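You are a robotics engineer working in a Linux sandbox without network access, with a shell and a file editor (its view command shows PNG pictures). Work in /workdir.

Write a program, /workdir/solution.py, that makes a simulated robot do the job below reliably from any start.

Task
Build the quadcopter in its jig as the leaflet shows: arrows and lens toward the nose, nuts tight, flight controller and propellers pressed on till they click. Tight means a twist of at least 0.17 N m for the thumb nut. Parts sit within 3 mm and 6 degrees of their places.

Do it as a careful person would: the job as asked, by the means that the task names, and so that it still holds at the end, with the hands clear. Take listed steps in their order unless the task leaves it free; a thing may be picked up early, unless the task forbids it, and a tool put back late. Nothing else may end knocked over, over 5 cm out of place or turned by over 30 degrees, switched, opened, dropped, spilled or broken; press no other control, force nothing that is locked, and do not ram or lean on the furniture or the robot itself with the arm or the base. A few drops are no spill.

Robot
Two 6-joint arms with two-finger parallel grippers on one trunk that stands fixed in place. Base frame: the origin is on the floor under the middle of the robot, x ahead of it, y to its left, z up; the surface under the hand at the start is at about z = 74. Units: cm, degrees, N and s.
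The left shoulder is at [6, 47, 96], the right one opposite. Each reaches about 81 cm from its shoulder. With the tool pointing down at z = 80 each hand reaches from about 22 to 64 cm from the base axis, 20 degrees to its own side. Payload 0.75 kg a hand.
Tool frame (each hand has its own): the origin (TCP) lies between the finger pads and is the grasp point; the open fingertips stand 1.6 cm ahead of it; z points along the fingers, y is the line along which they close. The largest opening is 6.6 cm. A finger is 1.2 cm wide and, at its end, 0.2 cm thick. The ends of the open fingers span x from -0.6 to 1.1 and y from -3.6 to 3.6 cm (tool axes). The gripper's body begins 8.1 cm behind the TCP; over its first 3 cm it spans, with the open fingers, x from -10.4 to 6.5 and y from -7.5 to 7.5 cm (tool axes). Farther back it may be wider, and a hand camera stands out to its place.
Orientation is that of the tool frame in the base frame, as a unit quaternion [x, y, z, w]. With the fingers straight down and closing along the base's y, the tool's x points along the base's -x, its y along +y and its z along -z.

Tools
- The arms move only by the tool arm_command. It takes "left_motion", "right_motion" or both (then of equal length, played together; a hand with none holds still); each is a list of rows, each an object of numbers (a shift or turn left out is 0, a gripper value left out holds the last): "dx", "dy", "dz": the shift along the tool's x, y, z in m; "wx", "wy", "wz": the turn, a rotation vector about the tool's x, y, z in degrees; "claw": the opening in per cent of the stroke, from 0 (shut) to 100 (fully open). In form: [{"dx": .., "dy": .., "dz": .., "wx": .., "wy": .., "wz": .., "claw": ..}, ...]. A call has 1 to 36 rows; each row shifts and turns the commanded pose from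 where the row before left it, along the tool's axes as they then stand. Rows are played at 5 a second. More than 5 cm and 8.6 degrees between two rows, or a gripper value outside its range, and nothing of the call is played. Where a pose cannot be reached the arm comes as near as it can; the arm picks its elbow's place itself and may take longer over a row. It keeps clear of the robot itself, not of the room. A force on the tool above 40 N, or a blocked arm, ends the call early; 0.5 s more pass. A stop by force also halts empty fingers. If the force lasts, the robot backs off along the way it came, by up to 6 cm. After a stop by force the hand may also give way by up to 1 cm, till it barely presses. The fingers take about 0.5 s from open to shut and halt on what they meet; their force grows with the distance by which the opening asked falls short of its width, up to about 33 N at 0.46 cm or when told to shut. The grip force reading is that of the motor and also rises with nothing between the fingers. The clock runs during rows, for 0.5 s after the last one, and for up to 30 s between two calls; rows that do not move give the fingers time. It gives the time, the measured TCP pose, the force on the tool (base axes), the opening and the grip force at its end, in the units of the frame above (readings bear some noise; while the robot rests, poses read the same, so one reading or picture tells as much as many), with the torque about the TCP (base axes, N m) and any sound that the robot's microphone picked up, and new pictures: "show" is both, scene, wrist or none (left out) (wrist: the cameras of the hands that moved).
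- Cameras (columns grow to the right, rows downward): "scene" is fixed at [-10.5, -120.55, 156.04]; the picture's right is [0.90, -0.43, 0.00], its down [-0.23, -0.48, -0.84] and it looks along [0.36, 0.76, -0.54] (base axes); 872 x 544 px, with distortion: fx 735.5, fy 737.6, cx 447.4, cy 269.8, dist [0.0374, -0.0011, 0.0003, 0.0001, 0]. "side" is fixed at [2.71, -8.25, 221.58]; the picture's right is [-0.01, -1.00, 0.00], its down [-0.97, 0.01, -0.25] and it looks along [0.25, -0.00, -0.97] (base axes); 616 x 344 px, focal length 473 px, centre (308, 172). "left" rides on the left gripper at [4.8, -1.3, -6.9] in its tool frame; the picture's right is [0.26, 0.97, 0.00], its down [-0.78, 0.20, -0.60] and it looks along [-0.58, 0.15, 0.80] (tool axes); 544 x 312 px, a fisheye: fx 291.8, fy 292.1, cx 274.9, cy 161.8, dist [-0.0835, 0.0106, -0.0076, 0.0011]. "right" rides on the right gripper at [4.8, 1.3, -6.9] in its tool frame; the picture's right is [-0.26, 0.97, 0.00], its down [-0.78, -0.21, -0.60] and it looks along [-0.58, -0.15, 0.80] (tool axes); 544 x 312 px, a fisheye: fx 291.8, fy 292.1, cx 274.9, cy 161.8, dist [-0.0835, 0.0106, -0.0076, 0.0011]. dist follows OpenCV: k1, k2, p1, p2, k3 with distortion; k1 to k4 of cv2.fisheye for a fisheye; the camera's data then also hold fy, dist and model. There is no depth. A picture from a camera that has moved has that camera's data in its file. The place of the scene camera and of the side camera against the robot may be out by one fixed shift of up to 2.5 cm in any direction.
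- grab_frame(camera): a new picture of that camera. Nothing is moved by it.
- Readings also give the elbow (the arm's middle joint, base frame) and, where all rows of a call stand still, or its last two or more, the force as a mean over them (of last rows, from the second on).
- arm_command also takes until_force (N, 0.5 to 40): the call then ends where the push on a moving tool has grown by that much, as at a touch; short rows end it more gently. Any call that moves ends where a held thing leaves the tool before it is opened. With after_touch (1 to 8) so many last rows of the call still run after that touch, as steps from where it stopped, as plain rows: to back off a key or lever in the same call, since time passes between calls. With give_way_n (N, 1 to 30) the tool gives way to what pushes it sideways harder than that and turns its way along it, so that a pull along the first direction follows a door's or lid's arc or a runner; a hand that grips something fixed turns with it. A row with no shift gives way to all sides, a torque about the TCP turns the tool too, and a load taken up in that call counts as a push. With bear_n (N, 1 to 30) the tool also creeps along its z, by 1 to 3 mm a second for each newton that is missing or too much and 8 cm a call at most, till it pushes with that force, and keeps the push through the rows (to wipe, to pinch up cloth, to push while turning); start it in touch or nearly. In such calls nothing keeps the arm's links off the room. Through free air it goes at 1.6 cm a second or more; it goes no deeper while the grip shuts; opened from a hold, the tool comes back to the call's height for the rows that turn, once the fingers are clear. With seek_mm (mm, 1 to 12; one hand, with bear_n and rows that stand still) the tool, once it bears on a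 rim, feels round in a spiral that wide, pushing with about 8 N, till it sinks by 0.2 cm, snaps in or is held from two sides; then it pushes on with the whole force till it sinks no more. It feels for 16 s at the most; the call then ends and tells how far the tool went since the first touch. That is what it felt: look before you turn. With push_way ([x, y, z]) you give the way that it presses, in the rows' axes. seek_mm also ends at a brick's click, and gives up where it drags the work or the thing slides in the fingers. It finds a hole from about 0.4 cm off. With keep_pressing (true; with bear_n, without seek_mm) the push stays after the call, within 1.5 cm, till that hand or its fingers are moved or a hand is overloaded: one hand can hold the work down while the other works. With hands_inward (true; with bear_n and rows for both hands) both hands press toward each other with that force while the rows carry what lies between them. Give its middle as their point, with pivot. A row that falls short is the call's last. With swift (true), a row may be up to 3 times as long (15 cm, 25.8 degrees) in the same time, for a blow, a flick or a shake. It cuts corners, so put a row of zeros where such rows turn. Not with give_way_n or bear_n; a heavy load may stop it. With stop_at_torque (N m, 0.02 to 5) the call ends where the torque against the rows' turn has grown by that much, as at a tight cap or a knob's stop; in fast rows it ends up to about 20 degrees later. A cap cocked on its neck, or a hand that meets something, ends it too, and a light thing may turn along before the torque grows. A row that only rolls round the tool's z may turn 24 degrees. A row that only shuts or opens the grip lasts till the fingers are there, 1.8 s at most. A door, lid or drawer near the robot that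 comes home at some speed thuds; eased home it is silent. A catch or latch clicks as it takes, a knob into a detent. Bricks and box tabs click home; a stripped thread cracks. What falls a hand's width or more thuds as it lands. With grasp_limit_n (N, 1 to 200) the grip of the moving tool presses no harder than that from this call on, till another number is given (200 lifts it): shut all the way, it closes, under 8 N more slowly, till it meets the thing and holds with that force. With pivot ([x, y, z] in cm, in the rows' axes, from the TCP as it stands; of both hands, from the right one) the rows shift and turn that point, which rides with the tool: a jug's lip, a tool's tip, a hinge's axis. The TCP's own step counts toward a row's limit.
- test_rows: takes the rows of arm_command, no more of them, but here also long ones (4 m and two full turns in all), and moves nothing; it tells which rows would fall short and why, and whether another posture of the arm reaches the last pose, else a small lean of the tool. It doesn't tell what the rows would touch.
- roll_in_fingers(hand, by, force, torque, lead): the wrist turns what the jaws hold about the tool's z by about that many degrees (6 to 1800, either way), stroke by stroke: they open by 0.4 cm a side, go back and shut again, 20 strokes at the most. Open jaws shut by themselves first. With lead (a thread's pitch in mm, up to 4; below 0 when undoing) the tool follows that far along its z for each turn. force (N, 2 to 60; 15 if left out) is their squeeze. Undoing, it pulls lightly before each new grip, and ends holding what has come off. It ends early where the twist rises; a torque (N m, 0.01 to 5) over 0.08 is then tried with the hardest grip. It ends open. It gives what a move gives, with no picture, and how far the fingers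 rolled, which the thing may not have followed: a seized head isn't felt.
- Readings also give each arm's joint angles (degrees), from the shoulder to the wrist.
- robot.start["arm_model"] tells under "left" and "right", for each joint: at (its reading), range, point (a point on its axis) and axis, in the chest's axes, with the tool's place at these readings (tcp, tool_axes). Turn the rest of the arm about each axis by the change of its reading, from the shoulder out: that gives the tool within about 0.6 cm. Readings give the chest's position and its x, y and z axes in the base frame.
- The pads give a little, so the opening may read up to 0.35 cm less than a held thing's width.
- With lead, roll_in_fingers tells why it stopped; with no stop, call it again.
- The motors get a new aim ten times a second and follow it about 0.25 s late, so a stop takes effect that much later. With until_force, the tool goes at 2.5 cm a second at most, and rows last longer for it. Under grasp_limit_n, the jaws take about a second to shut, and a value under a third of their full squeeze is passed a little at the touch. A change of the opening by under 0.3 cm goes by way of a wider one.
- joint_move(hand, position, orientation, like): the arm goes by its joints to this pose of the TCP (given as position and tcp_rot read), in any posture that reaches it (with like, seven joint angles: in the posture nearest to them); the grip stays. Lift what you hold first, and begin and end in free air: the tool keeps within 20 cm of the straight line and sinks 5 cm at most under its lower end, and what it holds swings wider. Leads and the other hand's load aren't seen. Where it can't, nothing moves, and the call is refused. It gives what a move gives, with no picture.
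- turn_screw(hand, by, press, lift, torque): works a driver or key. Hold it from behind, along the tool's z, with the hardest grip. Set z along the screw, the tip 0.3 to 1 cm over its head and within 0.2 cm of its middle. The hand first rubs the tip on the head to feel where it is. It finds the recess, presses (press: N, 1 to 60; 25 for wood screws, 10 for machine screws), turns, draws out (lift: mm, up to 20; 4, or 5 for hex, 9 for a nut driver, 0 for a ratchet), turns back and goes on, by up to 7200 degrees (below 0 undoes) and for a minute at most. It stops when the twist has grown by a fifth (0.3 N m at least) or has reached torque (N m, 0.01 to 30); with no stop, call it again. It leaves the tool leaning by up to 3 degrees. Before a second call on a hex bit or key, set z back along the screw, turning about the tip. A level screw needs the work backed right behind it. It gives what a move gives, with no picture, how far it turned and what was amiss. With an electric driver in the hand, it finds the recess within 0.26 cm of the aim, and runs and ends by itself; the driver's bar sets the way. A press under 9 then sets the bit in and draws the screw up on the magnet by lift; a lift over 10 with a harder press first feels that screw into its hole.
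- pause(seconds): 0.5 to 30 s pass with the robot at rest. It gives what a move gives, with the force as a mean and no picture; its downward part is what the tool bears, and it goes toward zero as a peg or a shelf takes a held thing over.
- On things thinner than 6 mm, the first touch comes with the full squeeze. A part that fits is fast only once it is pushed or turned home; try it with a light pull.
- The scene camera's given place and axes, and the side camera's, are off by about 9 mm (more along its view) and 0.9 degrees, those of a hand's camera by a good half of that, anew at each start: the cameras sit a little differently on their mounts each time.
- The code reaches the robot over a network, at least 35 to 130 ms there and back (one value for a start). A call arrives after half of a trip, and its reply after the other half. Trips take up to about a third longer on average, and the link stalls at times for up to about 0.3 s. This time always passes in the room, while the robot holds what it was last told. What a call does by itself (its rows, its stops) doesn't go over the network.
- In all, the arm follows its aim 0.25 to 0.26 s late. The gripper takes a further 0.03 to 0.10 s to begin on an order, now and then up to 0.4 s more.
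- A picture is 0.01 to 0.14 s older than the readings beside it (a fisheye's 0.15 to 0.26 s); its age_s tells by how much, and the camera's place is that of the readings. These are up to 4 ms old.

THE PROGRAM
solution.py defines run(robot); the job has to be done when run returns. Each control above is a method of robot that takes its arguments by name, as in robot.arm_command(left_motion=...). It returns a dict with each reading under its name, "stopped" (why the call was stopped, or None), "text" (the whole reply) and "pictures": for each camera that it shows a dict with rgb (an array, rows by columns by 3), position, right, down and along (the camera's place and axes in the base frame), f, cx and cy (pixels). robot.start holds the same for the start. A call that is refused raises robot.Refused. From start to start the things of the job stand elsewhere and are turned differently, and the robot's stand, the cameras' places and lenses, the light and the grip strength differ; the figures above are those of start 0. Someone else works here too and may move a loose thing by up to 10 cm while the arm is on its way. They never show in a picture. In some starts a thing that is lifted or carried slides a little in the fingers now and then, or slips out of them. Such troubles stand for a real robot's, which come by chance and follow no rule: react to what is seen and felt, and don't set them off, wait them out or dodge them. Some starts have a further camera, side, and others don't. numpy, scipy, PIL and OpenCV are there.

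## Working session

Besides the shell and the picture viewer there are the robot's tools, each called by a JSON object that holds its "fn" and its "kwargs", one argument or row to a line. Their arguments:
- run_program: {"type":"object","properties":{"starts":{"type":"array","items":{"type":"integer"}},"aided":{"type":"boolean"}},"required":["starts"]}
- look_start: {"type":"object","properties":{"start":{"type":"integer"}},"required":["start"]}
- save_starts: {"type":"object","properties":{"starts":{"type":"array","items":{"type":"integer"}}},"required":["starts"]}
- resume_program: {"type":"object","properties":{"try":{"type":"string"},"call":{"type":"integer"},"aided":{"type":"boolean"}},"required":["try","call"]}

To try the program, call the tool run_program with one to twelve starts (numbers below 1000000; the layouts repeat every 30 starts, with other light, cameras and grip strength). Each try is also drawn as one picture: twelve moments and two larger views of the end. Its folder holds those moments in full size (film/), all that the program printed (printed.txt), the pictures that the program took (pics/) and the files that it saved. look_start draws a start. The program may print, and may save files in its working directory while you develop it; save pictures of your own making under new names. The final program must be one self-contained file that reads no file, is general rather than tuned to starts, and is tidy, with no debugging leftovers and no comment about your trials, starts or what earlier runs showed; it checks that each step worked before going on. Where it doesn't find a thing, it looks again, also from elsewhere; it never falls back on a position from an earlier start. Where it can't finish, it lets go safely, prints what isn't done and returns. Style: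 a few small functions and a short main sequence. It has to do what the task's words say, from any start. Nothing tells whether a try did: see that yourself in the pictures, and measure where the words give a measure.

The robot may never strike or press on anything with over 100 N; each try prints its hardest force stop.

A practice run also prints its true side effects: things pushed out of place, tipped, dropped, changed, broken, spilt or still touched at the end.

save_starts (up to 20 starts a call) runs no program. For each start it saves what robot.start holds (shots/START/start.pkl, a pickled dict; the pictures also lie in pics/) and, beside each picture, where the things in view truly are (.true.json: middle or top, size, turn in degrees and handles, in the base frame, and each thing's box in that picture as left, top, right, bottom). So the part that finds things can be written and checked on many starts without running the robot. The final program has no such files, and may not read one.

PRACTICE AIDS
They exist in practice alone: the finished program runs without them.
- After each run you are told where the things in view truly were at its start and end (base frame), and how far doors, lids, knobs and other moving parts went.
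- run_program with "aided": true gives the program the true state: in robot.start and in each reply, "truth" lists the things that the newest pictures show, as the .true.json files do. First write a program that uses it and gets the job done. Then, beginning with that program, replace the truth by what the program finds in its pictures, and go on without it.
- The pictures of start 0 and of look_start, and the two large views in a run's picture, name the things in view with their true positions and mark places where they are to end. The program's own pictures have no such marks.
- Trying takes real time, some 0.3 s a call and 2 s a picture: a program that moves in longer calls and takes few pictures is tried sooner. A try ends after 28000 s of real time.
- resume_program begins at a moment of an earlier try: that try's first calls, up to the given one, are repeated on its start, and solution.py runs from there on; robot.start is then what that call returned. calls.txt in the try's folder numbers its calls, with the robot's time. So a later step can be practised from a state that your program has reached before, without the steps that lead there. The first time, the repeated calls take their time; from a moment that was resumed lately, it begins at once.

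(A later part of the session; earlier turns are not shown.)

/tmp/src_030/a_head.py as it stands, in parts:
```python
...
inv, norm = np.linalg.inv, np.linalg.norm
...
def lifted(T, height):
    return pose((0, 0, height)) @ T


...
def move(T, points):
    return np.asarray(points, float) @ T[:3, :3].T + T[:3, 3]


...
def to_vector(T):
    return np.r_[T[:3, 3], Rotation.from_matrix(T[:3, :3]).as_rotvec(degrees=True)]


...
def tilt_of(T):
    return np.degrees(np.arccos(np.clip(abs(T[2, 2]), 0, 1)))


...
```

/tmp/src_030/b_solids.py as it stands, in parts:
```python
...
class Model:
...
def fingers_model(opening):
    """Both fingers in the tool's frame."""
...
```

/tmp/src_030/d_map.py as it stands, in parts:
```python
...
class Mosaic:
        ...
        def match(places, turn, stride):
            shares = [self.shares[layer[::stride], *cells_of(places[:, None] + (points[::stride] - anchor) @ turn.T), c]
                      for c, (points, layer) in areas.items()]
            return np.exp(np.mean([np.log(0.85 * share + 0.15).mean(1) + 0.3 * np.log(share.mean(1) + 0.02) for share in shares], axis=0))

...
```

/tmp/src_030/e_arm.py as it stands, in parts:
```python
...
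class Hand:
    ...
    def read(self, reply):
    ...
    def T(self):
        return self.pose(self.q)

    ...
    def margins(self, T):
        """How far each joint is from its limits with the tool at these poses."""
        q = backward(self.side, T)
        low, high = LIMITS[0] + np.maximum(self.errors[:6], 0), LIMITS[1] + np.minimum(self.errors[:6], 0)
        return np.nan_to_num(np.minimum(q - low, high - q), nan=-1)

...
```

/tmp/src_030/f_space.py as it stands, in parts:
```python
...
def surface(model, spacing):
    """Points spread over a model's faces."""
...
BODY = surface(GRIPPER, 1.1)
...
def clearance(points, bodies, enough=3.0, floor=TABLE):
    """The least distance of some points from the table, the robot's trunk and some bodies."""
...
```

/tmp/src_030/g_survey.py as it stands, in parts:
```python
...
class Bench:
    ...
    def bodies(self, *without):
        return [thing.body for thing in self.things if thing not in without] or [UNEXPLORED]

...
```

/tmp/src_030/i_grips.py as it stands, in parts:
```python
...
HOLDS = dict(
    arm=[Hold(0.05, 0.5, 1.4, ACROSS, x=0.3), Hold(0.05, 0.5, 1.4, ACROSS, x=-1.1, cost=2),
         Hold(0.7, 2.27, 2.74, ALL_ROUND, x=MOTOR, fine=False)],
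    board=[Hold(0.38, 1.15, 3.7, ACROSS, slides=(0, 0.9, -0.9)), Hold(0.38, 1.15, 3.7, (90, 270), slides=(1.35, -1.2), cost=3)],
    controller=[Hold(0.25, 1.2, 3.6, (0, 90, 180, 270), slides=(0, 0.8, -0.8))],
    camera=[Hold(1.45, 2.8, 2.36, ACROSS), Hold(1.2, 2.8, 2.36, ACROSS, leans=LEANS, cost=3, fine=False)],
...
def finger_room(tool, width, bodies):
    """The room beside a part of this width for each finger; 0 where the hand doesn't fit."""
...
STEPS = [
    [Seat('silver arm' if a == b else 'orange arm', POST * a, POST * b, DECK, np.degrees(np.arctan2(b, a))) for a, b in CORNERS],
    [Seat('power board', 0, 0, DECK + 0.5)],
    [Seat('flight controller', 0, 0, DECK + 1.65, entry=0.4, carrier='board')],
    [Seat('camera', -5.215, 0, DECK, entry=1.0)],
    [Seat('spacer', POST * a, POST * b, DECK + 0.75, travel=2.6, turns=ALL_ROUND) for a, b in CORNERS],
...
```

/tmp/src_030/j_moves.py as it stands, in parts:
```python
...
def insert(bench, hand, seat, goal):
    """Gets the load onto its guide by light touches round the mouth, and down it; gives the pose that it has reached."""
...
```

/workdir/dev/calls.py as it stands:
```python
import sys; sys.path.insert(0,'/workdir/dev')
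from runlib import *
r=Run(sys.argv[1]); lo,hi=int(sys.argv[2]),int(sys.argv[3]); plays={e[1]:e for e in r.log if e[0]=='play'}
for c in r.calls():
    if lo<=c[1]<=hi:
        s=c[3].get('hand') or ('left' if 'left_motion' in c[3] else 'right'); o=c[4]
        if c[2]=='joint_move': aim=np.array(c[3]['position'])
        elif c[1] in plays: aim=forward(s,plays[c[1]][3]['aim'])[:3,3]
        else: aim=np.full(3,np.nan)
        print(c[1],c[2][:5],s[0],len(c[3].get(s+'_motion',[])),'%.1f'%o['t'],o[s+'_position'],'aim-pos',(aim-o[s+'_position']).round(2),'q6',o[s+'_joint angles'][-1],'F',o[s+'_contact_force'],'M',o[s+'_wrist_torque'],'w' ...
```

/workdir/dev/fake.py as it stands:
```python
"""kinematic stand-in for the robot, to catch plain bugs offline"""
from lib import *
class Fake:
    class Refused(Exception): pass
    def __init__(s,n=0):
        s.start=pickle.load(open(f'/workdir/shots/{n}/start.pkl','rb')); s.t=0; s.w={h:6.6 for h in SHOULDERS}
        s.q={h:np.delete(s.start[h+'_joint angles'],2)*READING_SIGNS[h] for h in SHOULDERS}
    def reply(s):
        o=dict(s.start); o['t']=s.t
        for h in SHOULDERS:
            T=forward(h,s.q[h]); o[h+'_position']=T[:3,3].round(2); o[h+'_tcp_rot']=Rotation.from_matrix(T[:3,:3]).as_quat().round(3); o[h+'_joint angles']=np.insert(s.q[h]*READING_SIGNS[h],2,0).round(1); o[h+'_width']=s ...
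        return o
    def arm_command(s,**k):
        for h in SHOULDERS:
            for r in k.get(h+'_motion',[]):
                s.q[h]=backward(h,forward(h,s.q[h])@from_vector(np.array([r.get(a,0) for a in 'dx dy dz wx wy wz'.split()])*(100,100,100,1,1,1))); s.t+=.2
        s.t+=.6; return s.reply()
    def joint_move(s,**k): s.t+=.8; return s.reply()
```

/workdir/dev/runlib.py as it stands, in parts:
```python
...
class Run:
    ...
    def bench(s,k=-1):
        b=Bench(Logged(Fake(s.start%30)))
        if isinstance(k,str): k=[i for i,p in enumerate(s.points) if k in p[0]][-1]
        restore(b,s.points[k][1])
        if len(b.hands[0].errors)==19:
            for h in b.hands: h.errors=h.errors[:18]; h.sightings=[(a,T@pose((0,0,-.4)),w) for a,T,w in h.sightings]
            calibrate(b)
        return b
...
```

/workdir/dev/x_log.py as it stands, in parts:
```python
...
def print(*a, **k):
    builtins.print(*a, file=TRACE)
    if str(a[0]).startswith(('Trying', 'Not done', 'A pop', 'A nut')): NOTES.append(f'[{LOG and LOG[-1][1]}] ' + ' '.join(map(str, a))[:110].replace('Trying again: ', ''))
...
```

```bash
cd /workdir; awk '/picked flight/{c++} c>=1' runs/030_start118/trace.txt | head -40 | cut -c1-150; python3 dev/calls.py 030_start118 452 466 | cut -c1-250; python3 dev/show.py 030_start118 444 452 3 1.2; cat dev/show.py | head -20
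```

```text
[441] t=616 picked flight controller
    load [0.35, 0.75] 284 [ 0.06  0.02 -0.04 -0.35  5.48 -0.06]
    jig 0.61 967 [-0.04  0.04  0.06 -0.1   0.01  0.  ]
    carrier 0.43 422 [-0.01  0.02  0.01  0.03  0.   -0.02]
    lower 0.35 [ 2.4 -1.   2.5] [1.2, 0.2, 4.0]
    load [0.67, 0.66] 285 [-0.  0. -0. -0.  0. -0.]
    jig 0.61 933 [-0.06  0.07  0.03 -0.11  0.05  0.04]
    carrier 0.47 434 [-0.    0.02  0.    0.02  0.02 -0.  ]
    lower 0.35 [-1.1  0.9  1.6] [-1.6, -1.3, 3.3]
    load [0.67, 0.65] 285 [-0.  0. -0. -0.  0. -0.]
    jig 0.62 958 [-0.05  0.04  0.05 -0.11  0.08  0.05]
    carrier 0.4 438 [-0.01  0.02 -0.    0.01  0.   -0.11]
    lower -0.35 [1.1 2.8 7.7] [-2.5, -1.4, 6.8]
   mouth lies deeper by -0.28
    lower -0.37 [2.1 1.7 6.3] [-2.7, -1.7, 7.1]
   attempt 0 offset [-0.4  0. ] depth -0.26
    lower -0.37 [1.3 1.9 5.7] [-1.5, -2.6, 6.3]
   attempt 1 offset [-0.6  0.2] depth -0.2
    lower -0.37 [1.1 2.3 6.4] [0.5, 2.5, 4.9]
   attempt 2 offset [-0.4 -0.4] depth -0.27
    lower -0.37 [1.5 2.3 5.5] [0.9, 1.0, 5.0]
   attempt 3 offset [-0.1  0.5] depth -0.18
    lower -0.37 [0.2 2.  6.1] [-5.7, -4.4, 6.8]
   attempt 4 offset [-1.  -0.1] depth -0.24
    lower -0.37 [1.4 2.2 5.9] [-0.2, 0.7, 6.8]
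   attempt 5 offset [ 0.2 -0.4] depth -0.22
    lower -0.37 [2.2 1.5 5.3] [-0.5, 0.6, 5.1]
   attempt 6 offset [-0.6  0.8] depth -0.16
    lower -0.37 [0.3 1.4 7.1] [-6.0, -4.9, 5.5]
   attempt 7 offset [-0.8 -0.7] depth -0.34
    load [0.71, 0.79] 285 [-0.  0. -0.  0. -0. -0.]
    jig 0.62 966 [-0.08 -0.03  0.04 -0.04  0.05  0.01]
    carrier 0.53 471 [-0.02 -0.    0.02  0.09  0.08 -0.68]
    lower 0.35 [-0.   0.6  2.9] [-6.9, -5.5, 5.1]
    load [0.7, 0.67] 285 [-0.  0. -0. -0.  0. -0.]
    jig 0.6 944 [-0.03 -0.04  0.05  0.03  0.13 -0.13]
    carrier 0.42 440 [-0.01 -0.01 -0.    0.03  0.01 -0.23]
    lower 0.35 [1.9 0.5 4.2] [-0.7, -0.9, 4.3]
    load [0.7, 0.7] 285 [-0.  0. -0. -0.  0. -0.]
    jig 0.6 944 [-0.05 -0.03  0.05 -0.02  0.04 -0.04]
452 joint r 0 631.4 [45.42, 6.2, 80.36] aim-pos [ 0.12 -0.    0.09] q6 -60.6 F [-2.5, -1.4, 6.8] M [-0.13, 0.12, -0.04] w 3.52  
453 joint r 0 632.2 [45.76, 5.74, 81.2] aim-pos [0.92 0.5  3.53] q6 -60.1 F [0.8, 1.1, -4.2] M [0.03, -0.06, 0.0] w 3.52  
454 joint r 0 633.0 [45.95, 5.87, 80.62] aim-pos [0.01 0.1  0.23] q6 -60.9 F [-2.7, -1.7, 7.1] M [-0.09, 0.03, -0.04] w 3.52  
455 joint r 0 633.8 [45.83, 5.75, 81.38] aim-pos [0.33 0.89 3.35] q6 -60.3 F [4.0, 3.2, -3.9] M [0.05, -0.08, -0.01] w 3.52  
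456 joint r 0 634.6 [45.84, 5.91, 80.56] aim-pos [0.1  0.08 0.29] q6 -61.1 F [-1.5, -2.6, 6.3] M [-0.12, 0.12, -0.01] w 3.52  
457 joint r 0 635.5 [45.51, 5.59, 80.86] aim-pos [0.95 0.36 3.32] q6 -60.2 F [0.7, 1.6, -3.8] M [0.0, -0.05, 0.0] w 3.52  
458 joint r 0 636.3 [45.86, 5.89, 80.63] aim-pos [0.11 0.03 0.22] q6 -61.2 F [0.5, 2.5, 4.9] M [-0.11, 0.19, -0.05] w 3.52  
459 joint r 0 637.1 [45.76, 5.72, 81.16] aim-pos [0.7  0.75 3.57] q6 -60.0 F [0.5, 0.5, -3.7] M [0.07, -0.06, 0.02] w 3.52  
460 joint r 0 637.9 [45.92, 5.97, 80.54] aim-pos [0.08 0.04 0.31] q6 -61.0 F [0.9, 1.0, 5.0] M [-0.12, 0.17, -0.04] w 3.52  
461 joint r 0 638.7 [45.63, 5.78, 81.18] aim-pos [0.25 0.59 3.  ] q6 -59.8 F [10.5, 9.9, -3.7] M [0.05, -0.02, 0.01] w 3.52  
462 joint r 0 639.6 [45.69, 5.89, 80.6] aim-pos [0.2  0.06 0.25] q6 -60.9 F [-5.7, -4.4, 6.8] M [-0.12, -0.09, 0.02] w 3.52  
463 joint r 0 640.4 [45.78, 5.67, 81.17] aim-pos [0.96 0.53 3.56] q6 -59.9 F [0.7, 0.1, -3.3] M [0.09, -0.03, 0.02] w 3.52  
464 joint r 0 641.2 [45.93, 5.88, 80.58] aim-pos [0.09 0.05 0.27] q6 -60.9 F [-0.2, 0.7, 6.8] M [-0.11, 0.03, -0.01] w 3.52  
465 joint r 0 642.0 [45.73, 5.81, 81.21] aim-pos [0.42 0.89 3.52] q6 -59.9 F [2.2, 2.9, -3.3] M [0.09, -0.02, -0.06] w 3.52  
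466 joint r 0 642.9 [45.94, 5.93, 80.52] aim-pos [-0.    0.11  0.33] q6 -60.4 F [-0.5, 0.6, 5.1] M [-0.11, -0.03, 0.02] w 3.52  
"""show.py run first_call last_call [cols] [scale] [-p plain] [-c crop]"""
import sys; sys.path.insert(0,'/workdir/dev')
from runlib import *
a=[x for x in sys.argv[1:] if x[0]!='-']; r=Run(a[0]); lo,hi=int(a[1]),int(a[2]); cols=int(a[3]) if len(a)>3 else 3; sc=float(a[4]) if len(a)>4 else 1.15
ims=[];lab=[]
for i,e in enumerate(r.meta):
    if not lo<=e[1]<=hi: continue
    im=cv2.resize(np.clip(cv2.imread(r.files[i])*np.float32(e[3]['gain']*np.ones(3))[::-1],0,255).astype(np.uint8),None,fx=sc,fy=sc,interpolation=cv2.INTER_CUBIC); l=f'{e[1]}{e[2][0]}'
    fits=[f[3] for f in r.log if f[0]=='fit' and f[1]==e[1]][-3:]
    for f in fits if '-p' not in sys.argv else []:
        l+=f" {f['score']:.2f}"
        for p,g in zip(f['pixels'],f['good']): cv2.circle(im,tuple(np.rint(((p+.5)*sc-.5)*16).astype(int).tolist()),11,(0,255,0) if g else (255,0,255),-1,cv2.LINE_AA,4)
    im=im[::-1,::-1]
    if '-c' in sys.argv: im=im[int(20*sc):int(290*sc),int(135*sc):int(405*sc)]
    ims.append(im.copy()); lab.append(l)
mont(ims,cols,labels=lab)
```

```bash
cd /workdir; cat > /tmp/fc.py <<'E'
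import sys; sys.path.insert(0,'/workdir/dev')
from runlib import *
import builtins
for name in ['030_start118','030_start111','030_start109','030_start113','030_start117']:
    r=Run(name); k=[i for i,p in enumerate(r.points) if 'picked flight' in p[0]][0]; b=r.bench(k)
    h=[h for h in b.hands if h.load][0]; seat=STEPS[2][0]; goal=b.jig.T@seat.T
    tool=goal@inv(h.held)
    builtins.print(name,'tool in jig',to_vector(inv(b.jig.T)@tool).round(1),'tilt',round(tilt_of(tool)),'room',finger_room(tool,3.6,b.bodies(h.load)),'margins',h.margins(tool).round(0))
    pts=np.r_[surface(Model(*fingers_model(3.5).solids),.1)]
    for up in (0,.4,.7,1.0):
        builtins.print('   up',up,round(clearance(move(lifted(tool,up),pts),b.bodies(h.load),1),2),round(clearance(move(lifted(tool,up),BODY),b.bodies(h.load),3),2),end='')
    builtins.print()
E
python3 /tmp/fc.py
```

```text
030_start118 tool in jig [  -0.    -1.1    5.8 -111.2  111.4   27.9] tilt 28 room 0.0 margins [ 63.   5.   9. 108.  47. 116.]
   up 0 -0.19 3   up 0.4 -0.19 3   up 0.7 -0.09 3   up 1.0 0.03 3
030_start111 tool in jig [   0.    -1.1    5.7 -110.3  110.9   29.4] tilt 30 room 0.0 margins [ 62.   6.  11. 106.  45. 117.]
   up 0 -0.21 3   up 0.4 -0.21 3   up 0.7 -0.11 3   up 1.0 0.01 3
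030_start109 tool in jig [  -0.    -0.6    5.5 -117.9 -117.8  -17.8] tilt 17 room 1.0 margins [ 64.   7.  10. 114.  53.  37.]
   up 0 0.1 3   up 0.4 0.36 3   up 0.7 0.5 3   up 1.0 0.62 3
030_start113 tool in jig [   0.    -0.6    5.4 -117.8 -117.1  -17.6] tilt 18 room 1.0 margins [ 64.   7.  11. 115.  54.  38.]
   up 0 0.05 3   up 0.4 0.33 3   up 0.7 0.46 3   up 1.0 0.59 3
030_start117 tool in jig [ -0.3   0.    5.8  -0.3 160.4   0.3] tilt 20 room 1.0 margins [ 61.  10.  16. 114.  51. 115.]
   up 0 0.23 3   up 0.4 0.38 3   up 0.7 0.5 3   up 1.0 0.6 3
```

View /tmp/a.png

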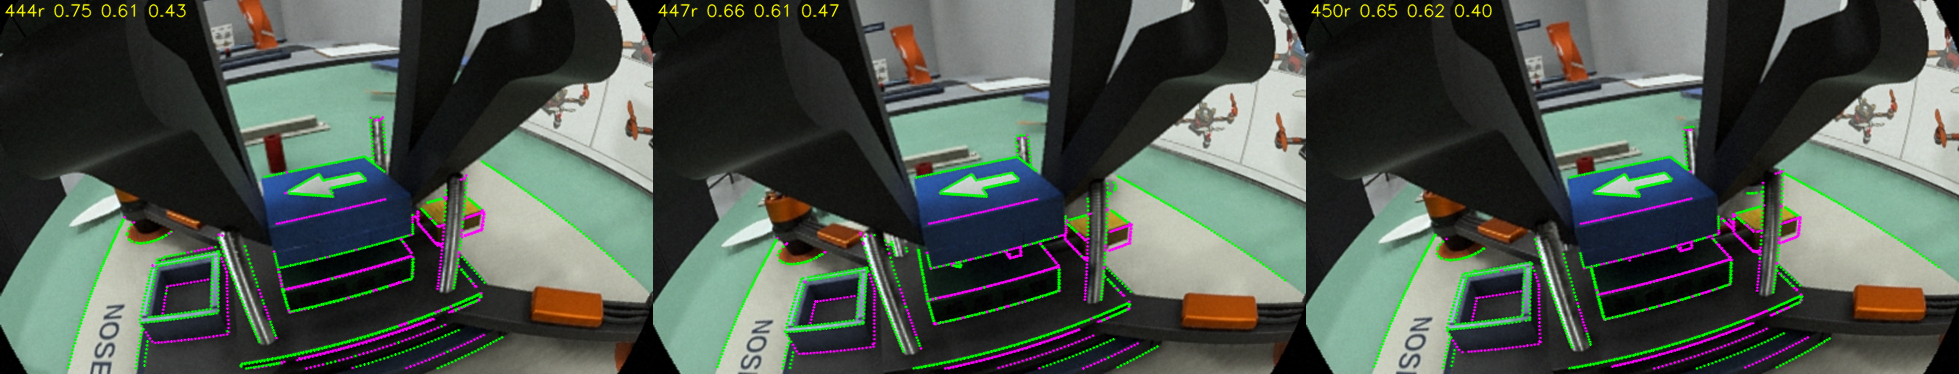

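```bash
cd /workdir; cat > /tmp/fc2.py <<'E'
import sys; sys.path.insert(0,'/workdir/dev')
from runlib import *
import builtins
r=Run('030_start111'); k=[i for i,p in enumerate(r.points) if 'picked flight' in p[0]][0]; b=r.bench(k)
h=[h for h in b.hands if h.load][0]; seat=STEPS[2][0]; goal=b.jig.T@seat.T
pts=np.r_[surface(Model(*fingers_model(3.5).solids),.1)]
for tilt in (0,13,19,24,29,34,39,-13,-19,-24,-29,-34,-39):
    out=[]
    for slide in (0,.8,-.8):
        tool=goal@HOLDS['controller'][0].tool(90,tilt,0,slide)
        out.append('%4.1f: room %.2f clear %5.2f'%(slide,finger_room(tool,3.6,b.bodies(h.load)),clearance(move(tool,pts),b.bodies(h.load),1)))
    builtins.print(tilt,*out,sep='  |  ')
E
python3 /tmp/fc2.py; grep -c . runs/030_start117/trace.txt; grep -n "Trying\|relay\|mount" runs/030_start117/trace.txt | head -40 | cut -c1-150
```

```text
0  |   0.0: room 1.00 clear  0.23  |   0.8: room 1.00 clear  0.23  |  -0.8: room 1.00 clear  0.23
13  |   0.0: room 1.00 clear  0.30  |   0.8: room 1.00 clear  0.30  |  -0.8: room 1.00 clear  0.02
19  |   0.0: room 1.00 clear  0.30  |   0.8: room 1.00 clear  0.30  |  -0.8: room 0.00 clear -0.11
24  |   0.0: room 1.00 clear  0.18  |   0.8: room 1.00 clear  0.30  |  -0.8: room 0.00 clear -0.19
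29  |   0.0: room 1.00 clear  0.03  |   0.8: room 1.00 clear  0.29  |  -0.8: room 1.00 clear -0.18
34  |   0.0: room 0.00 clear -0.12  |   0.8: room 1.00 clear  0.23  |  -0.8: room 0.00 clear -0.19
39  |   0.0: room 0.00 clear -0.21  |   0.8: room 1.00 clear  0.04  |  -0.8: room 0.00 clear -0.19
-13  |   0.0: room 1.00 clear  0.23  |   0.8: room 0.00 clear -0.09  |  -0.8: room 1.00 clear  0.23
-19  |   0.0: room 1.00 clear  0.20  |   0.8: room 0.00 clear -0.18  |  -0.8: room 1.00 clear  0.23
-24  |   0.0: room 1.00 clear  0.03  |   0.8: room 0.00 clear -0.20  |  -0.8: room 1.00 clear  0.23
-29  |   0.0: room 0.00 clear -0.15  |   0.8: room 0.00 clear -0.18  |  -0.8: room 1.00 clear  0.23
-34  |   0.0: room 0.00 clear -0.18  |   0.8: room 0.00 clear -0.18  |  -0.8: room 1.00 clear  0.04
-39  |   0.0: room 0.00 clear -0.18  |   0.8: room 0.00 clear -0.21  |  -0.8: room 0.00 clear -0.17
1228
4:  relay top plate [ 47.  -20.3] 4.1 right 0 [ 62. -30.  74.   0.   0.   0.]
17:  relay white propeller [49.8 10.7] 5.8 left 0 [34. -4. 74.  0.  0. 90.]
30:  mount orange arm [32.5 24.8] 3.4 left 19 [ -2.6   2.6   2.1   0.    0.  135. ]
58:  relay orange arm [46.8 36.3] 9.7 left 7 [50.  14.  74.3  0.  -6.7  0. ]
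71:  mount orange arm [49.8 14. ] 8.8 left 39 [  2.6  -2.6   2.1   0.    0.  -45. ]
99:  relay silver arm [62.8  1.8] 11.8 left 38 [34.  10.  74.3  0.9 -6.7 15. ]
111:  mount silver arm [34.   9.9] 4.0 right 24 [ 2.6  2.6  2.1  0.   0.  45. ]
299:Trying again: the silver arm does not go on
304:Trying again: a silver arm is not where it was put
308:  relay silver arm [41.1 19.8] 12.9 left 0 [32.  16.  74.3  5.3 -5.3 89.9]
321:  mount silver arm [32.  15.7] 7.8 right 19 [ 2.6  2.6  2.1  0.   0.  45. ]
352:  relay silver arm [29.7  9.7] 4.7 left 8 [36.   6.  74.3  5.3 -5.3 89.9]
365:  mount silver arm [36.   5.8] 3.4 right 0 [  -2.6   -2.6    2.1   -0.    -0.  -135. ]
373:Trying again: a pose is out of reach
382:  mount silver arm [ 47.9 -20. ] 2.9 right 0 [  -2.6   -2.6    2.1   -0.    -0.  -135. ]
391:Trying again: a pose is out of reach
400:  mount silver arm [ 48.1 -19.9] 3.7 right 13 [  -2.6   -2.6    2.1   -0.    -0.  -135. ]
428:  mount power board [ 34.9 -17.5] 3.2 right 19 [0.  0.  2.6 0.  0.  0. ]
456:  mount flight controller [ 38. -53.] 3.2 right 19 [0.  0.  3.8 0.  0.  0. ]
485:  mount camera [ 65. -43.] 1.2 right 7 [-5.2 -0.   2.1  0.   0.   0. ]
510:  mount spacer [ 41.2 -31.6] 1.2 right 7 [-2.6 -2.6  2.8  0.   0.  15. ]
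536:  mount spacer [ 41.  -43.4] 3.2 right 19 [  2.6  -2.6   2.8   0.    0.  180. ]
566:  mount spacer [ 45.9 -28.1] 3.2 right 19 [ -2.6   2.6   2.8  -0.   -0.  -90. ]
592:  mount spacer [ 34.5 -25.9] 4.0 right 24 [   2.6    2.6    2.8   -0.    -0.  -150. ]
632:  mount top plate [ 61.8 -29.7] 2.2 right 13 [ 0.   0.   5.5  0.   0.  90. ]
685:  mount nut [ 59.5 -57.6] 1.1 right 0 [  -2.6   -2.6    5.7   -0.    -0.  -165. ]
768:  mount nut [ 35.1 -33.6] 2.2 right 13 [  -2.6    2.6    5.7   -0.    -0.  -150. ]
869:  mount nut [ 45.2 -37.6] 2.2 right 13 [   2.6   -2.6    5.7   -0.    -0.  -120. ]
971:  mount nut [ 62.8 -23.5] 4.0 right 24 [ 2.6  2.6  5.7  0.   0.  45. ]
1102:  mount white propeller [ 44.6 -49.2] 0.0 right 0 [ -9.   -9.    4.6   0.    0.  -45. ]
1132:  mount orange propeller [60.7 26.4] 0.2 left 0 [-9.   9.   4.6  0.   0.  45. ]
1163:  mount orange propeller [ 56.8 -37.3] 3.2 right 19 [   9.    -9.     4.6   -0.    -0.  -135. ]
1196:  mount white propeller [34.1 -4.2] 4.9 left 29 [  9.    9.    4.6   0.    0.  135. ]
```

```bash
cd /workdir; sed -n '111,160p;296,400p' runs/030_start117/trace.txt | cut -c1-130
```

```text
  mount silver arm [34.   9.9] 4.0 right 24 [ 2.6  2.6  2.1  0.   0.  45. ]
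    see silver arm 0.83 [ 0.02  0.    0.04 -0.92  0.99 -1.02]
    see silver arm 0.75 [-0.02  0.    0.03  0.31  0.02 -0.02]
    miss [-1.3 -1.  -1. ]
    see silver arm 0.74 [ 0.04 -0.02  0.    0.01 -0.09 -0.02]
    opening 1.36 held [ 0.18  0.06  0.1   0.28 -0.31  0.02]
    load [0.64, 0.75] 304 [-0.01 -0.    0.   -0.07 -0.24 -0.53]
[317] t=459 picked silver arm
    load [0.06, 0.08, 0.13] 262 [ 0.  0.  0. -0.  0. -0.]
    jig 0.85 141 [ 0.03  0.03  0.   -0.01 -0.    0.05]
    lower 0.35 [12.5 12.8 53.7] [-5.0, -4.5, 24.4]
    load [0.05, 0.07, 0.14] 263 [ 0. -0. -0.  0. -0.  0.]
    jig 0.85 136 [0.04 0.02 0.01 0.   0.   0.  ]
    lower 0.35 [19.2 19.5 69.9] [4.4, 3.0, 30.4]
    load [0.08, 0.11, 0.14] 296 [ 0.  0.  0. -0. -0. -0.]
    jig 0.85 136 [ 0.02 -0.01  0.   -0.02 -0.    0.04]
    lower -0.35 [13.  14.2 47.7] [-7.0, -6.5, 24.5]
   mouth lies deeper by -0.3
    lower -0.37 [1.  0.6 2. ] [1.8, 1.6, 3.4]
    lower -0.70 [1.  0.5 5.1] [-6.9, -6.9, 5.0]
   attempt 0 offset [-10.6 -10.8] depth 0.19
    lower -0.37 [0.6 0.3 1.9] [1.3, 1.3, 6.2]
    lower -0.70 [0.9 0.6 5.1] [0.1, -0.8, 6.3]
   attempt 1 offset [-10.8 -10.6] depth 0.19
    lower -0.37 [-0.   1.1  1.7] [1.2, 1.9, 4.4]
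    lower -0.70 [0.4 1.4 4.7] [2.5, 2.7, 7.7]
   attempt 2 offset [-10.5 -11.2] depth 0.23
    lower -0.37 [-0.3  0.3  1.1] [-5.0, -5.1, 4.5]
    lower -0.70 [-0.2  0.3  4.3] [-10.1, -9.7, 5.4]
   attempt 3 offset [-10.2 -10.3] depth 0.27
    lower -0.37 [0.9 0.1 1.7] [0.2, 1.1, 3.4]
    lower -0.70 [1.5 0.4 4.3] [-6.1, -5.3, 4.2]
   attempt 4 offset [-11.2 -10.9] depth 0.27
    lower -0.37 [-0.2  0.8  1. ] [0.9, 1.6, 1.8]
    lower -0.70 [0.7 1.4 4.2] [-10.3, -10.5, 3.5]
   attempt 5 offset [-10.  -11.2] depth 0.28
    lower -0.37 [ 1.  -0.4  0.7] [1.2, 1.7, 4.4]
    lower -0.70 [2.1 0.7 3.9] [0.8, 1.3, 6.2]
   attempt 6 offset [-10.8 -10. ] depth 0.31
    lower -0.37 [0.6 0.4 1.2] [2.9, 1.9, 2.8]
    lower -0.70 [1.4 1.  3.4] [-3.0, -2.9, 3.0]
   attempt 7 offset [-11.  -11.5] depth 0.36
    load [0.1, 0.22, 0.24] 212 [ 0.24  0.04  0.08  0.1  -1.49  0.34]
    jig 0.78 232 [0.   0.02 0.02 0.06 0.03 0.05]
    lower 0.35 [ 7.3  9.1 22. ] [2.6, 2.8, 12.0]
    load [0.1, 0.16, 0.16] 185 [-0.  0. -0.  0. -0.  0.]
    jig 0.67 359 [-0.01 -0.01  0.05  0.08  0.04 -0.03]
    lower 0.35 [ 5.7  7.1 18.5] [-2.7, -1.4, 9.6]
    load [0.12, 0.13, 0.21] 195 [ 0.  0.  0. -0.  0. -0.]
    jig 0.66 357 [-0.04 -0.03  0.05  0.1   0.06 -0.04]
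    lower -1.50 [1.7 1.4 4.2] [0.8, 1.7, 3.4]
    lower -2.50 [ 4.   3.5 10.7] [-2.3, -2.3, 6.0]
   attempt 31 offset [-5.7 -9. ] depth 1.43
Trying again: the silver arm does not go on
[501] t=615 MISHAP the silver arm does not go on
    load [0.03, 0.08, 0.1] 200 [-0.  0. -0. -0. -0.  0.]
    lower 0.20 [-5.6  3.9  3. ] [-5.2, -12.0, 5.0]
    see silver arm 0.25 [-0.  0.  0.  0.  0.  0.]
Trying again: a silver arm is not where it was put
[512] t=628 MISHAP a silver arm is not where it was put
   found [('silver arm', 0.44, [33.4, 10.5, 75.6], 8)] missing []
[535] t=659 ready 2
  relay silver arm [41.1 19.8] 12.9 left 0 [32.  16.  74.3  5.3 -5.3 89.9]
    see silver arm 0.55 [ 0.15 -0.06  0.01 -2.71 -0.55  0.18]
    see silver arm 0.49 [ 0.01 -0.   -0.03  2.11  0.65 -0.02]
    miss [-0.6  0.4 -0.1]
    see silver arm 0.47 [ 0.01  0.02  0.03  0.33  0.1  -0.04]
    opening 2.68 held [-0.03 -0.05  0.09  0.13  0.31  0.  ]
    load [0.44, 0.51, 0.54] 882 [ 0.04  0.01 -0.02  0.04 -1.07  0.03]
    load [0.52, 0.56] 880 [ 0. -0.  0. -0.  0.  0.]
    lower 0.20 [-0.6  0.  -0.4] [-0.8, 1.1, 1.2]
    lower -0.15 [-0.4  0.   0.6] [-4.7, 4.6, 3.4]
    lower -0.40 [ 0.9 -1.1  2.6] [-1.7, 0.2, 11.6]
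    see silver arm 0.53 [-0.14  0.08  0.    0.45 -0.14  0.16]
[558] t=690 ready 2
  mount silver arm [32.  15.7] 7.8 right 19 [ 2.6  2.6  2.1  0.   0.  45. ]
    see silver arm 0.76 [-0.    0.11  0.24  0.34 -0.   -0.06]
    see silver arm 0.71 [ 0.04 -0.    0.02  0.38 -0.12  0.04]
    miss [-0.2 -0.4 -1.1]
    see silver arm 0.72 [ 0.01  0.02 -0.02 -0.12 -0.09 -0.03]
    opening 1.34 held [ 0.07 -0.01  0.16 -0.2  -0.31 -0.15]
    load [0.48, 0.77] 203 [-0.03  0.01 -0.02 -0.12  0.23 -0.73]
[571] t=712 picked silver arm
    load [0.43, 0.74] 205 [-0.02 -0.01  0.06  0.1   4.21  0.44]
    load [0.77, 0.77] 205 [ 0. -0.  0.  0.  0.  0.]
    jig 0.83 318 [ 0.   -0.05  0.03  0.11  0.06  0.12]
    lower 0.35 [-0.4 -0.7 -0.6] [1.1, 1.5, 1.5]
    load [0.79, 0.79] 205 [0. 0. 0. 0. 0. 0.]
    jig 0.8 336 [-0.03 -0.03  0.03  0.12  0.06  0.08]
    lower 0.35 [-0.2 -0.5 -0.4] [0.6, 1.3, 2.5]
    load [0.8, 0.81] 205 [ 0. -0.  0.  0.  0.  0.]
    jig 0.8 329 [-0.01 -0.02  0.05  0.12  0.05  0.08]
    lower -0.35 [1.2 0.1 2.8] [-2.2, -2.1, 5.4]
   mouth lies deeper by 0.04
    lower -0.37 [0.6 0.1 3.1] [0.7, 0.3, 5.2]
   attempt 0 offset [0.2 0.4] depth 0.06
    lower -0.37 [ 0.1 -0.5  0.2] [0.6, 1.8, 1.7]
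    lower -0.70 [-0.6 -0.8 -1.6] [-2.2, -2.3, 1.9]
    lower -1.50 [-0.3 -0.3 -0.5] [0.0, 1.4, 2.4]
    lower -2.50 [-0.   0.1 -0.5] [1.3, 1.0, 1.1]
    lower -3.50 [-0.1 -1.2 -1.2] [1.3, -0.3, 1.5]
    lower -4.60 [ 0.4 -0.4  4.2] [-2.9, -3.9, 7.2]
   attempt 1 offset [-0.   0.6] depth 4.18
    jig 0.8 409 [-0.01 -0.04  0.08  0.06  0.02  0.08]
   check silver arm 0.77 [ 0.   -0.01 -0.02  0.11  0.24 -0.09]
[599] t=738 ready 3
  relay silver arm [29.7  9.7] 4.7 left 8 [36.   6.  74.3  5.3 -5.3 89.9]
    see silver arm 0.75 [ 0.05 -0.03  0.19  0.44  0.74  0.16]
    see silver arm 0.7 [-0.01 -0.01 -0.04  0.45 -0.16  0.06]
    miss [-0.1 -0.   0.1]
    see silver arm 0.64 [ 0.06  0.03 -0.07 -0.25 -0.44 -0.11]
    opening 1.36 held [ 0.06  0.05 -0.08 -0.22 -0.47  0.05]
    load [0.57, 0.65] 404 [-0.06  0.02  0.03  0.07 -0.16 -0.4 ]
    load [0.65, 0.67] 409 [-0.  0. -0.  0.  0.  0.]
    lower 0.20 [-0.8  0.1 -0.6] [-5.0, 7.7, 0.6]
    lower -0.15 [ 0.1 -0.8  1. ] [-3.2, 3.2, 3.7]
    lower -0.40 [ 0.4 -0.7  3.5] [-4.4, 5.8, 8.5]
    see silver arm 0.69 [-0.16 -0.01  0.18  0.4   0.87 -0.14]
[624] t=774 ready 3
  mount silver arm [36.   5.8] 3.4 right 0 [  -2.6   -2.6    2.1   -0.    -0.  -135. ]
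    see silver arm 0.9 [-0.06  0.04 -0.04  1.14 -1.39  0.  ]
    see silver arm 0.82 [-0.04  0.03 -0.09  1.82 -0.45 -0.1 ]
    miss [-0.1  0.8  0.5]
    see silver arm 0.72 [-0.02  0.02 -0.01  0.91  0.07 -0.05]
    opening 1.36 held [-0.09  0.02  0.    0.93  0.31 -0.09]
    load [0.26, 0.78] 252 [ 0.08 -0.06 -0.06  0.31 -1.06 -0.08]
[637] t=795 picked silver arm
Trying again: a pose is out of reach
[637] t=795 MISHAP a pose is out of reach
    load [0.77, 0.79] 253 [-0.  0.  0. -0.  0. -0.]
    lower 0.20 [-0.2  0.2 -0.2] [-5.5, -3.3, 2.3]
    lower -0.15 [-0.1 -0.1  0. ] [-3.9, -1.9, 3.2]
    lower -0.40 [-0.1 -0.2  2.1] [-4.9, -3.4, 5.2]
    lower -0.65 [ 0.  -0.1  4.5] [-5.7, -2.7, 8.6]
    see silver arm 0.84 [ 0.11 -0.08  0.2   2.2  -1.7  -0.52]
[651] t=813 ready 3
  mount silver arm [ 47.9 -20. ] 2.9 right 0 [  -2.6   -2.6    2.1   -0.    -0.  -135. ]
    see silver arm 0.89 [ 0.07 -0.01  0.24  1.03 -1.66 -0.24]
    see silver arm 0.75 [-0.12 -0.   -0.27 -0.38  1.54 -0.01]
    miss [-1.2 -0.9 -1.3]
    miss [1.1 1.2 0.8]
    see silver arm 0.68 [-0.06  0.05 -0.15 -2.8   1.97  0.52]
    opening 1.36 held [-0.08  0.08 -0.07 -2.79  2.24  0.61]
    load [0.56, 0.76] 254 [ 0.02 -0.03  0.02  0.16 -0.69 -0.59]
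[664] t=826 picked silver arm
Trying again: a pose is out of reach
[664] t=826 MISHAP a pose is out of reach
    load [0.75, 0.73] 253 [-0.  0. -0. -0. -0.  0.]
    lower 0.20 [-0.5 -0.3 -0.7] [0.2, 0.1, 1.3]
    lower -0.15 [-0.7 -0.5 -0. ] [-8.9, -4.8, 2.7]
    lower -0.40 [1.1 0.6 1.9] [-1.3, -0.6, 5.3]
    lower -0.65 [1.4 0.8 4.3] [-9.2, -6.4, 8.2]
    see silver arm 0.72 [ 0.06 -0.03  0.22  3.6  -1.98 -0.87]
[678] t=839 ready 3
  mount silver arm [ 48.1 -19.9] 3.7 right 13 [  -2.6   -2.6    2.1   -0.    -0.  -135. ]
```

```bash
cd /workdir; python3 dev/show.py 030_start117 313 330 3 1.1; python3 dev/calls.py 030_start117 314 330 | cut -c1-200
```

```text
314 arm_c r 1 455.9 [32.99, 10.46, 76.18] aim-pos [0.51 0.29 0.89] q6 73.6 F [-1.0, -1.6, 2.1] M [-0.12, -0.01, 0.01] w 3.07  
315 arm_c r 2 457.1 [32.99, 10.52, 76.14] aim-pos [0.51 0.23 0.93] q6 73.8 F [-0.6, 0.1, 2.5] M [-0.05, -0.07, 0.0] w 1.36  
316 arm_c r 3 458.3 [32.87, 10.29, 78.36] aim-pos [0.63 0.81 3.04] q6 71.9 F [3.1, 9.4, -5.2] M [0.06, -0.03, -0.02] w 1.36  
317 arm_c r 1 459.1 [32.87, 10.28, 78.38] aim-pos [0.63 0.82 3.02] q6 71.9 F [3.1, 8.0, -4.2] M [0.05, -0.02, -0.04] w 1.36  
318 arm_c r 13 462.8 [54.25, 0.49, 88.29] aim-pos [-0.51 -0.76 -3.61] q6 0.9 F [1.0, 2.2, 21.0] M [-0.02, 0.14, 0.01] w 1.4  
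319 joint r 0 463.6 [54.23, 0.55, 88.13] aim-pos [-0.49 -0.82 -3.45] q6 0.9 F [-9.6, -8.4, 19.1] M [0.06, 0.03, 0.0] w 1.31  
320 arm_c r 1 464.4 [54.23, 0.56, 88.13] aim-pos [-0.49 -0.83 -3.45] q6 0.9 F [-9.3, -7.9, 19.4] M [0.01, 0.0, -0.02] w 1.31  
321 joint r 0 465.4 [54.15, 0.66, 88.12] aim-pos [-0.9  -0.48 -3.47] q6 0.6 F [-3.1, -3.9, 20.1] M [0.01, 0.09, -0.08] w 1.31  
322 joint r 0 466.1 [54.41, 0.96, 88.14] aim-pos [-0.9  -0.92 -4.51] q6 0.2 F [-5.0, -4.5, 24.4] M [-0.19, 0.05, -0.04] w 1.31  
323 arm_c r 1 466.9 [54.41, 0.96, 88.14] aim-pos [-0.9  -0.92 -4.51] q6 0.2 F [-6.8, -8.1, 23.0] M [-0.11, -0.04, 0.02] w 1.31  
324 joint r 0 468.0 [54.34, 0.88, 87.62] aim-pos [-1.18 -1.72 -5.64] q6 0.5 F [6.6, 7.2, 29.7] M [-0.16, 0.13, 0.09] w 1.34  
325 joint r 0 468.7 [54.43, 0.9, 87.09] aim-pos [-1.48 -1.51 -6.16] q6 0.7 F [4.4, 3.0, 30.4] M [-0.15, 0.08, -0.04] w 1.37  
326 arm_c r 1 469.5 [54.43, 0.9, 87.07] aim-pos [-1.48 -1.51 -6.14] q6 0.7 F [-1.7, -0.2, 29.6] M [-0.13, 0.03, -0.03] w 1.37  
327 joint r 0 470.6 [53.36, 0.07, 83.27] aim-pos [-1.39 -0.6  -3.3 ] q6 1.2 F [2.1, 2.1, 19.2] M [-0.06, -0.15, 0.03] w 1.37  
328 joint r 0 471.4 [53.1, 0.33, 82.73] aim-pos [-0.93 -1.04 -3.97] q6 1.2 F [-7.0, -6.5, 24.5] M [-0.16, -0.09, -0.09] w 1.16  
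329 joint r 0 472.3 [52.01, -1.4, 82.8] aim-pos [0.87 0.27 3.37] q6 0.2 F [1.2, 0.4, -4.1] M [0.04, 0.0, -0.02] w 1.14  
330 joint r 0 473.1 [52.37, -1.28, 82.25] aim-pos [0.15 0.15 0.62] q6 0.5 F [1.8, 1.6, 3.4] M [0.01, -0.01, 0.06] w 1.14  
```

View /tmp/a.png

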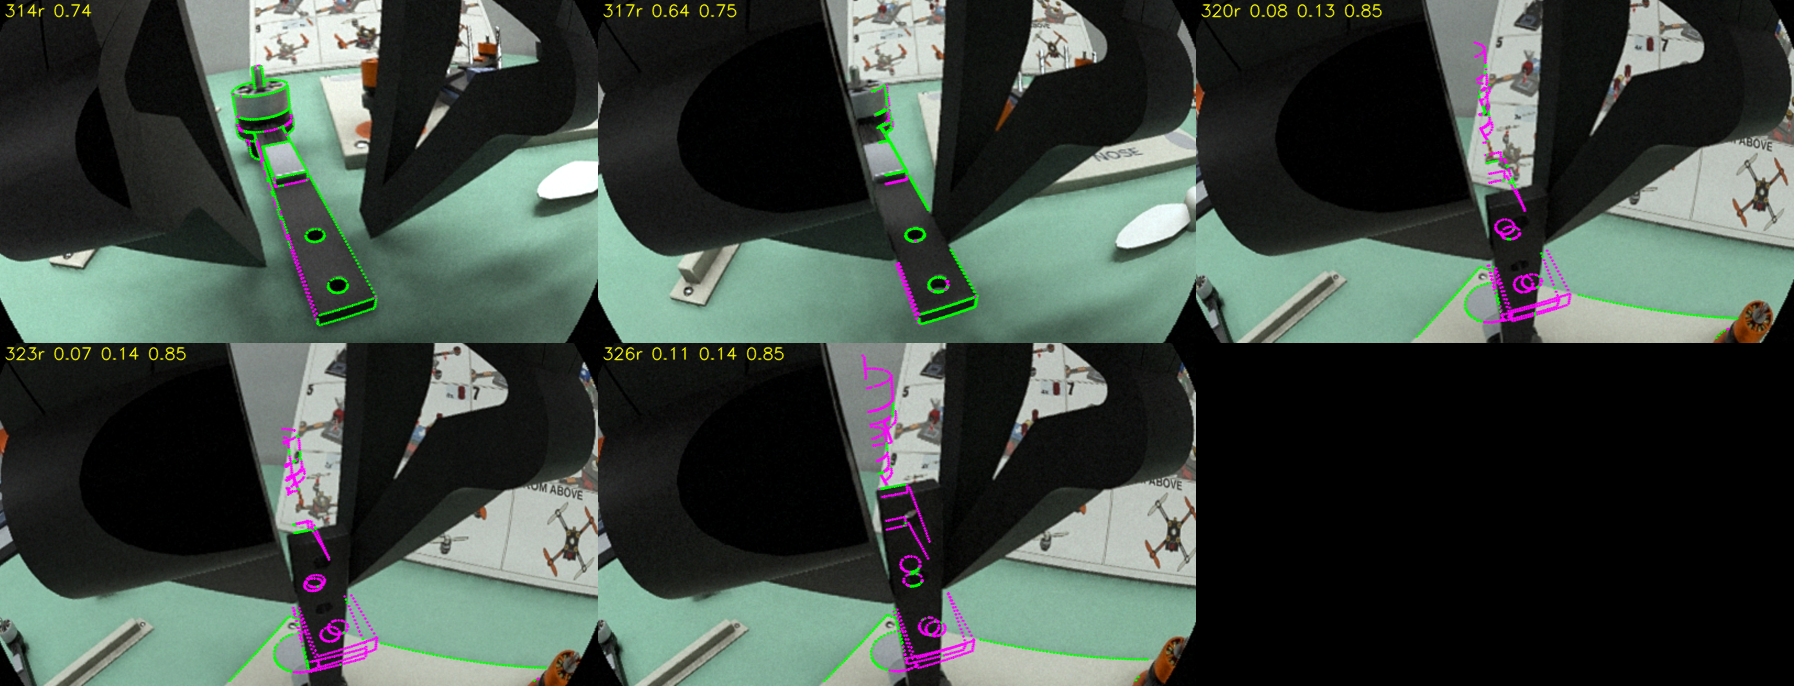

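```bash
cd /workdir; python3 - <<'E'
import glob,re
tot=0
for d in sorted(glob.glob('runs/02[4-9]_*')+glob.glob('runs/030_*')):
    try: L=open(d+'/trace.txt').read().split('\n')
    except: continue
    tot+=1; cur='';out=[];last=None
    for i,l in enumerate(L):
        if re.match(r'  (mount|relay)',l): cur=' '.join(l.split('[')[0].split())+f'@{i}'
        m=re.match(r'    load \[(.*?)\] (\d+) \[(.*)\]',l)
        if m:
            s=[float(x) for x in m.group(1).split(',')]; v=[float(x) for x in m.group(3).split()]
            if max(s)<.42 or abs(v[4])>7:
                if last!=cur: out.append(f'{cur} {s} ry={v[4]}'); last=cur
        if 'Trying' in l and 'slipped' in l: out.append('SLIP '+cur)
    if out: print(d[5:],'; '.join(out))
print(tot)
E
```

```text
026_start31 SLIP relay white propeller@4; relay white propeller@19 [0.11, 0.13, 0.43] ry=-7.62
026_start32 mount nut@452 [0.28, 0.34, 0.3] ry=-0.43; mount nut@513 [0.19, 0.23, 0.4] ry=0.69; mount nut@589 [0.22, 0.29, 0.33] ry=0.0
026_start33 SLIP mount silver arm@110; mount nut@652 [0.33, 0.35, 0.41] ry=0.0; mount nut@860 [0.1, 0.29, 0.31] ry=-0.04; mount nut@1032 [0.26, 0.25, 0.38] ry=-0.0
026_start34 SLIP mount silver arm@11; SLIP mount orange arm@109
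026_start35 mount orange arm@32 [0.26, 0.25, 0.25] ry=-0.0; mount orange arm@264 [0.28, 0.34, 0.34] ry=-1.03; mount orange arm@445 [0.36, 0.4, 0.36] ry=-0.89; mount orange arm@624 [0.23, 0.35, 0.36] ry=-1.47
026_start39 SLIP mount silver arm@129; mount nut@563 [0.19, 0.27, 0.32] ry=0.26; mount nut@711 [0.08, 0.06, 0.06] ry=0.0
026_start43 mount spacer@304 [0.24, 0.24, 0.26] ry=-0.0; mount spacer@363 [0.13, 0.22, 0.28] ry=-0.13; mount white propeller@808 [0.11, 0.4, 0.41] ry=6.07
026_start50 mount camera@290 [0.38, 0.4, 0.4] ry=0.0; mount spacer@345 [0.33, 0.36, 0.36] ry=0.0; mount nut@605 [0.05, 0.22, 0.66] ry=-9.08
026_start52 mount nut@900 [0.35, 0.38, 0.39] ry=0.0; mount white propeller@1063 [0.02, 0.21, 0.31] ry=-0.08
026_start55 mount spacer@307 [0.29, 0.3, 0.31] ry=-0.0; mount spacer@361 [0.05, 0.04, 0.05] ry=-0.03; mount nut@551 [0.34, 0.36, 0.39] ry=0.0
026_start57 mount camera@247 [0.31, 0.23, 0.29] ry=-0.0; mount nut@505 [0.31, 0.29, 0.31] ry=0.0; mount nut@612 [0.24, 0.38, 0.39] ry=0.01; relay white propeller@934 [0.01, 0.42, 0.8] ry=-9.06
026_start59 mount nut@563 [0.34, 0.36, 0.36] ry=-0.0
029_start60 mount spacer@342 [0.3, 0.33, 0.31] ry=0.0; mount nut@584 [0.22, 0.26, 0.26] ry=-0.0
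029_start66 mount spacer@391 [0.35, 0.38, 0.35] ry=0.0; mount nut@444 [0.26, 0.29, 0.28] ry=0.25
029_start67 SLIP mount silver arm@73; SLIP relay power board@161
029_start68 mount spacer@295 [0.31, 0.32, 0.33] ry=-0.0
029_start74 relay nut@16 [0.33, 0.33, 0.4] ry=-0.0
029_start75 mount spacer@262 [0.19, 0.22, 0.21] ry=0.0; mount spacer@315 [0.39, 0.34, 0.38] ry=0.0
029_start77 mount nut@740 [0.4, 0.4, 0.4] ry=0.0; mount nut@819 [0.28, 0.3, 0.37] ry=0.0; mount nut@967 [0.0, 0.0, 0.36] ry=-0.72
029_start78 SLIP mount silver arm@110; SLIP mount power board@194; mount spacer@386 [0.18, 0.21, 0.22] ry=0.29; mount nut@489 [0.34, 0.41, 0.4] ry=0.36; mount nut@570 [0.24, 0.31, 0.36] ry=0.71; mount nut@661 [0.26, 0.29, 0.28] ry=-0.0
030_start113 mount nut@645 [0.32, 0.4, 0.41] ry=0.0
030_start116 mount spacer@289 [0.25, 0.27, 0.26] ry=0.0; mount spacer@347 [0.3, 0.35, 0.35] ry=-0.0
030_start117 mount silver arm@110 [0.06, 0.08, 0.13] ry=0.0; mount spacer@591 [0.23, 0.21, 0.29] ry=0.0
030_start118 SLIP mount silver arm@16; SLIP mount orange arm@57
030_start91 SLIP relay silver arm@103; SLIP mount silver arm@125; relay nut@669 [0.38, 0.39, 0.39] ry=-0.0; mount nut@682 [0.21, 0.31, 0.32] ry=0.07
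030_start99 mount nut@550 [0.0, 0.0, 0.02] ry=0.0
36
```

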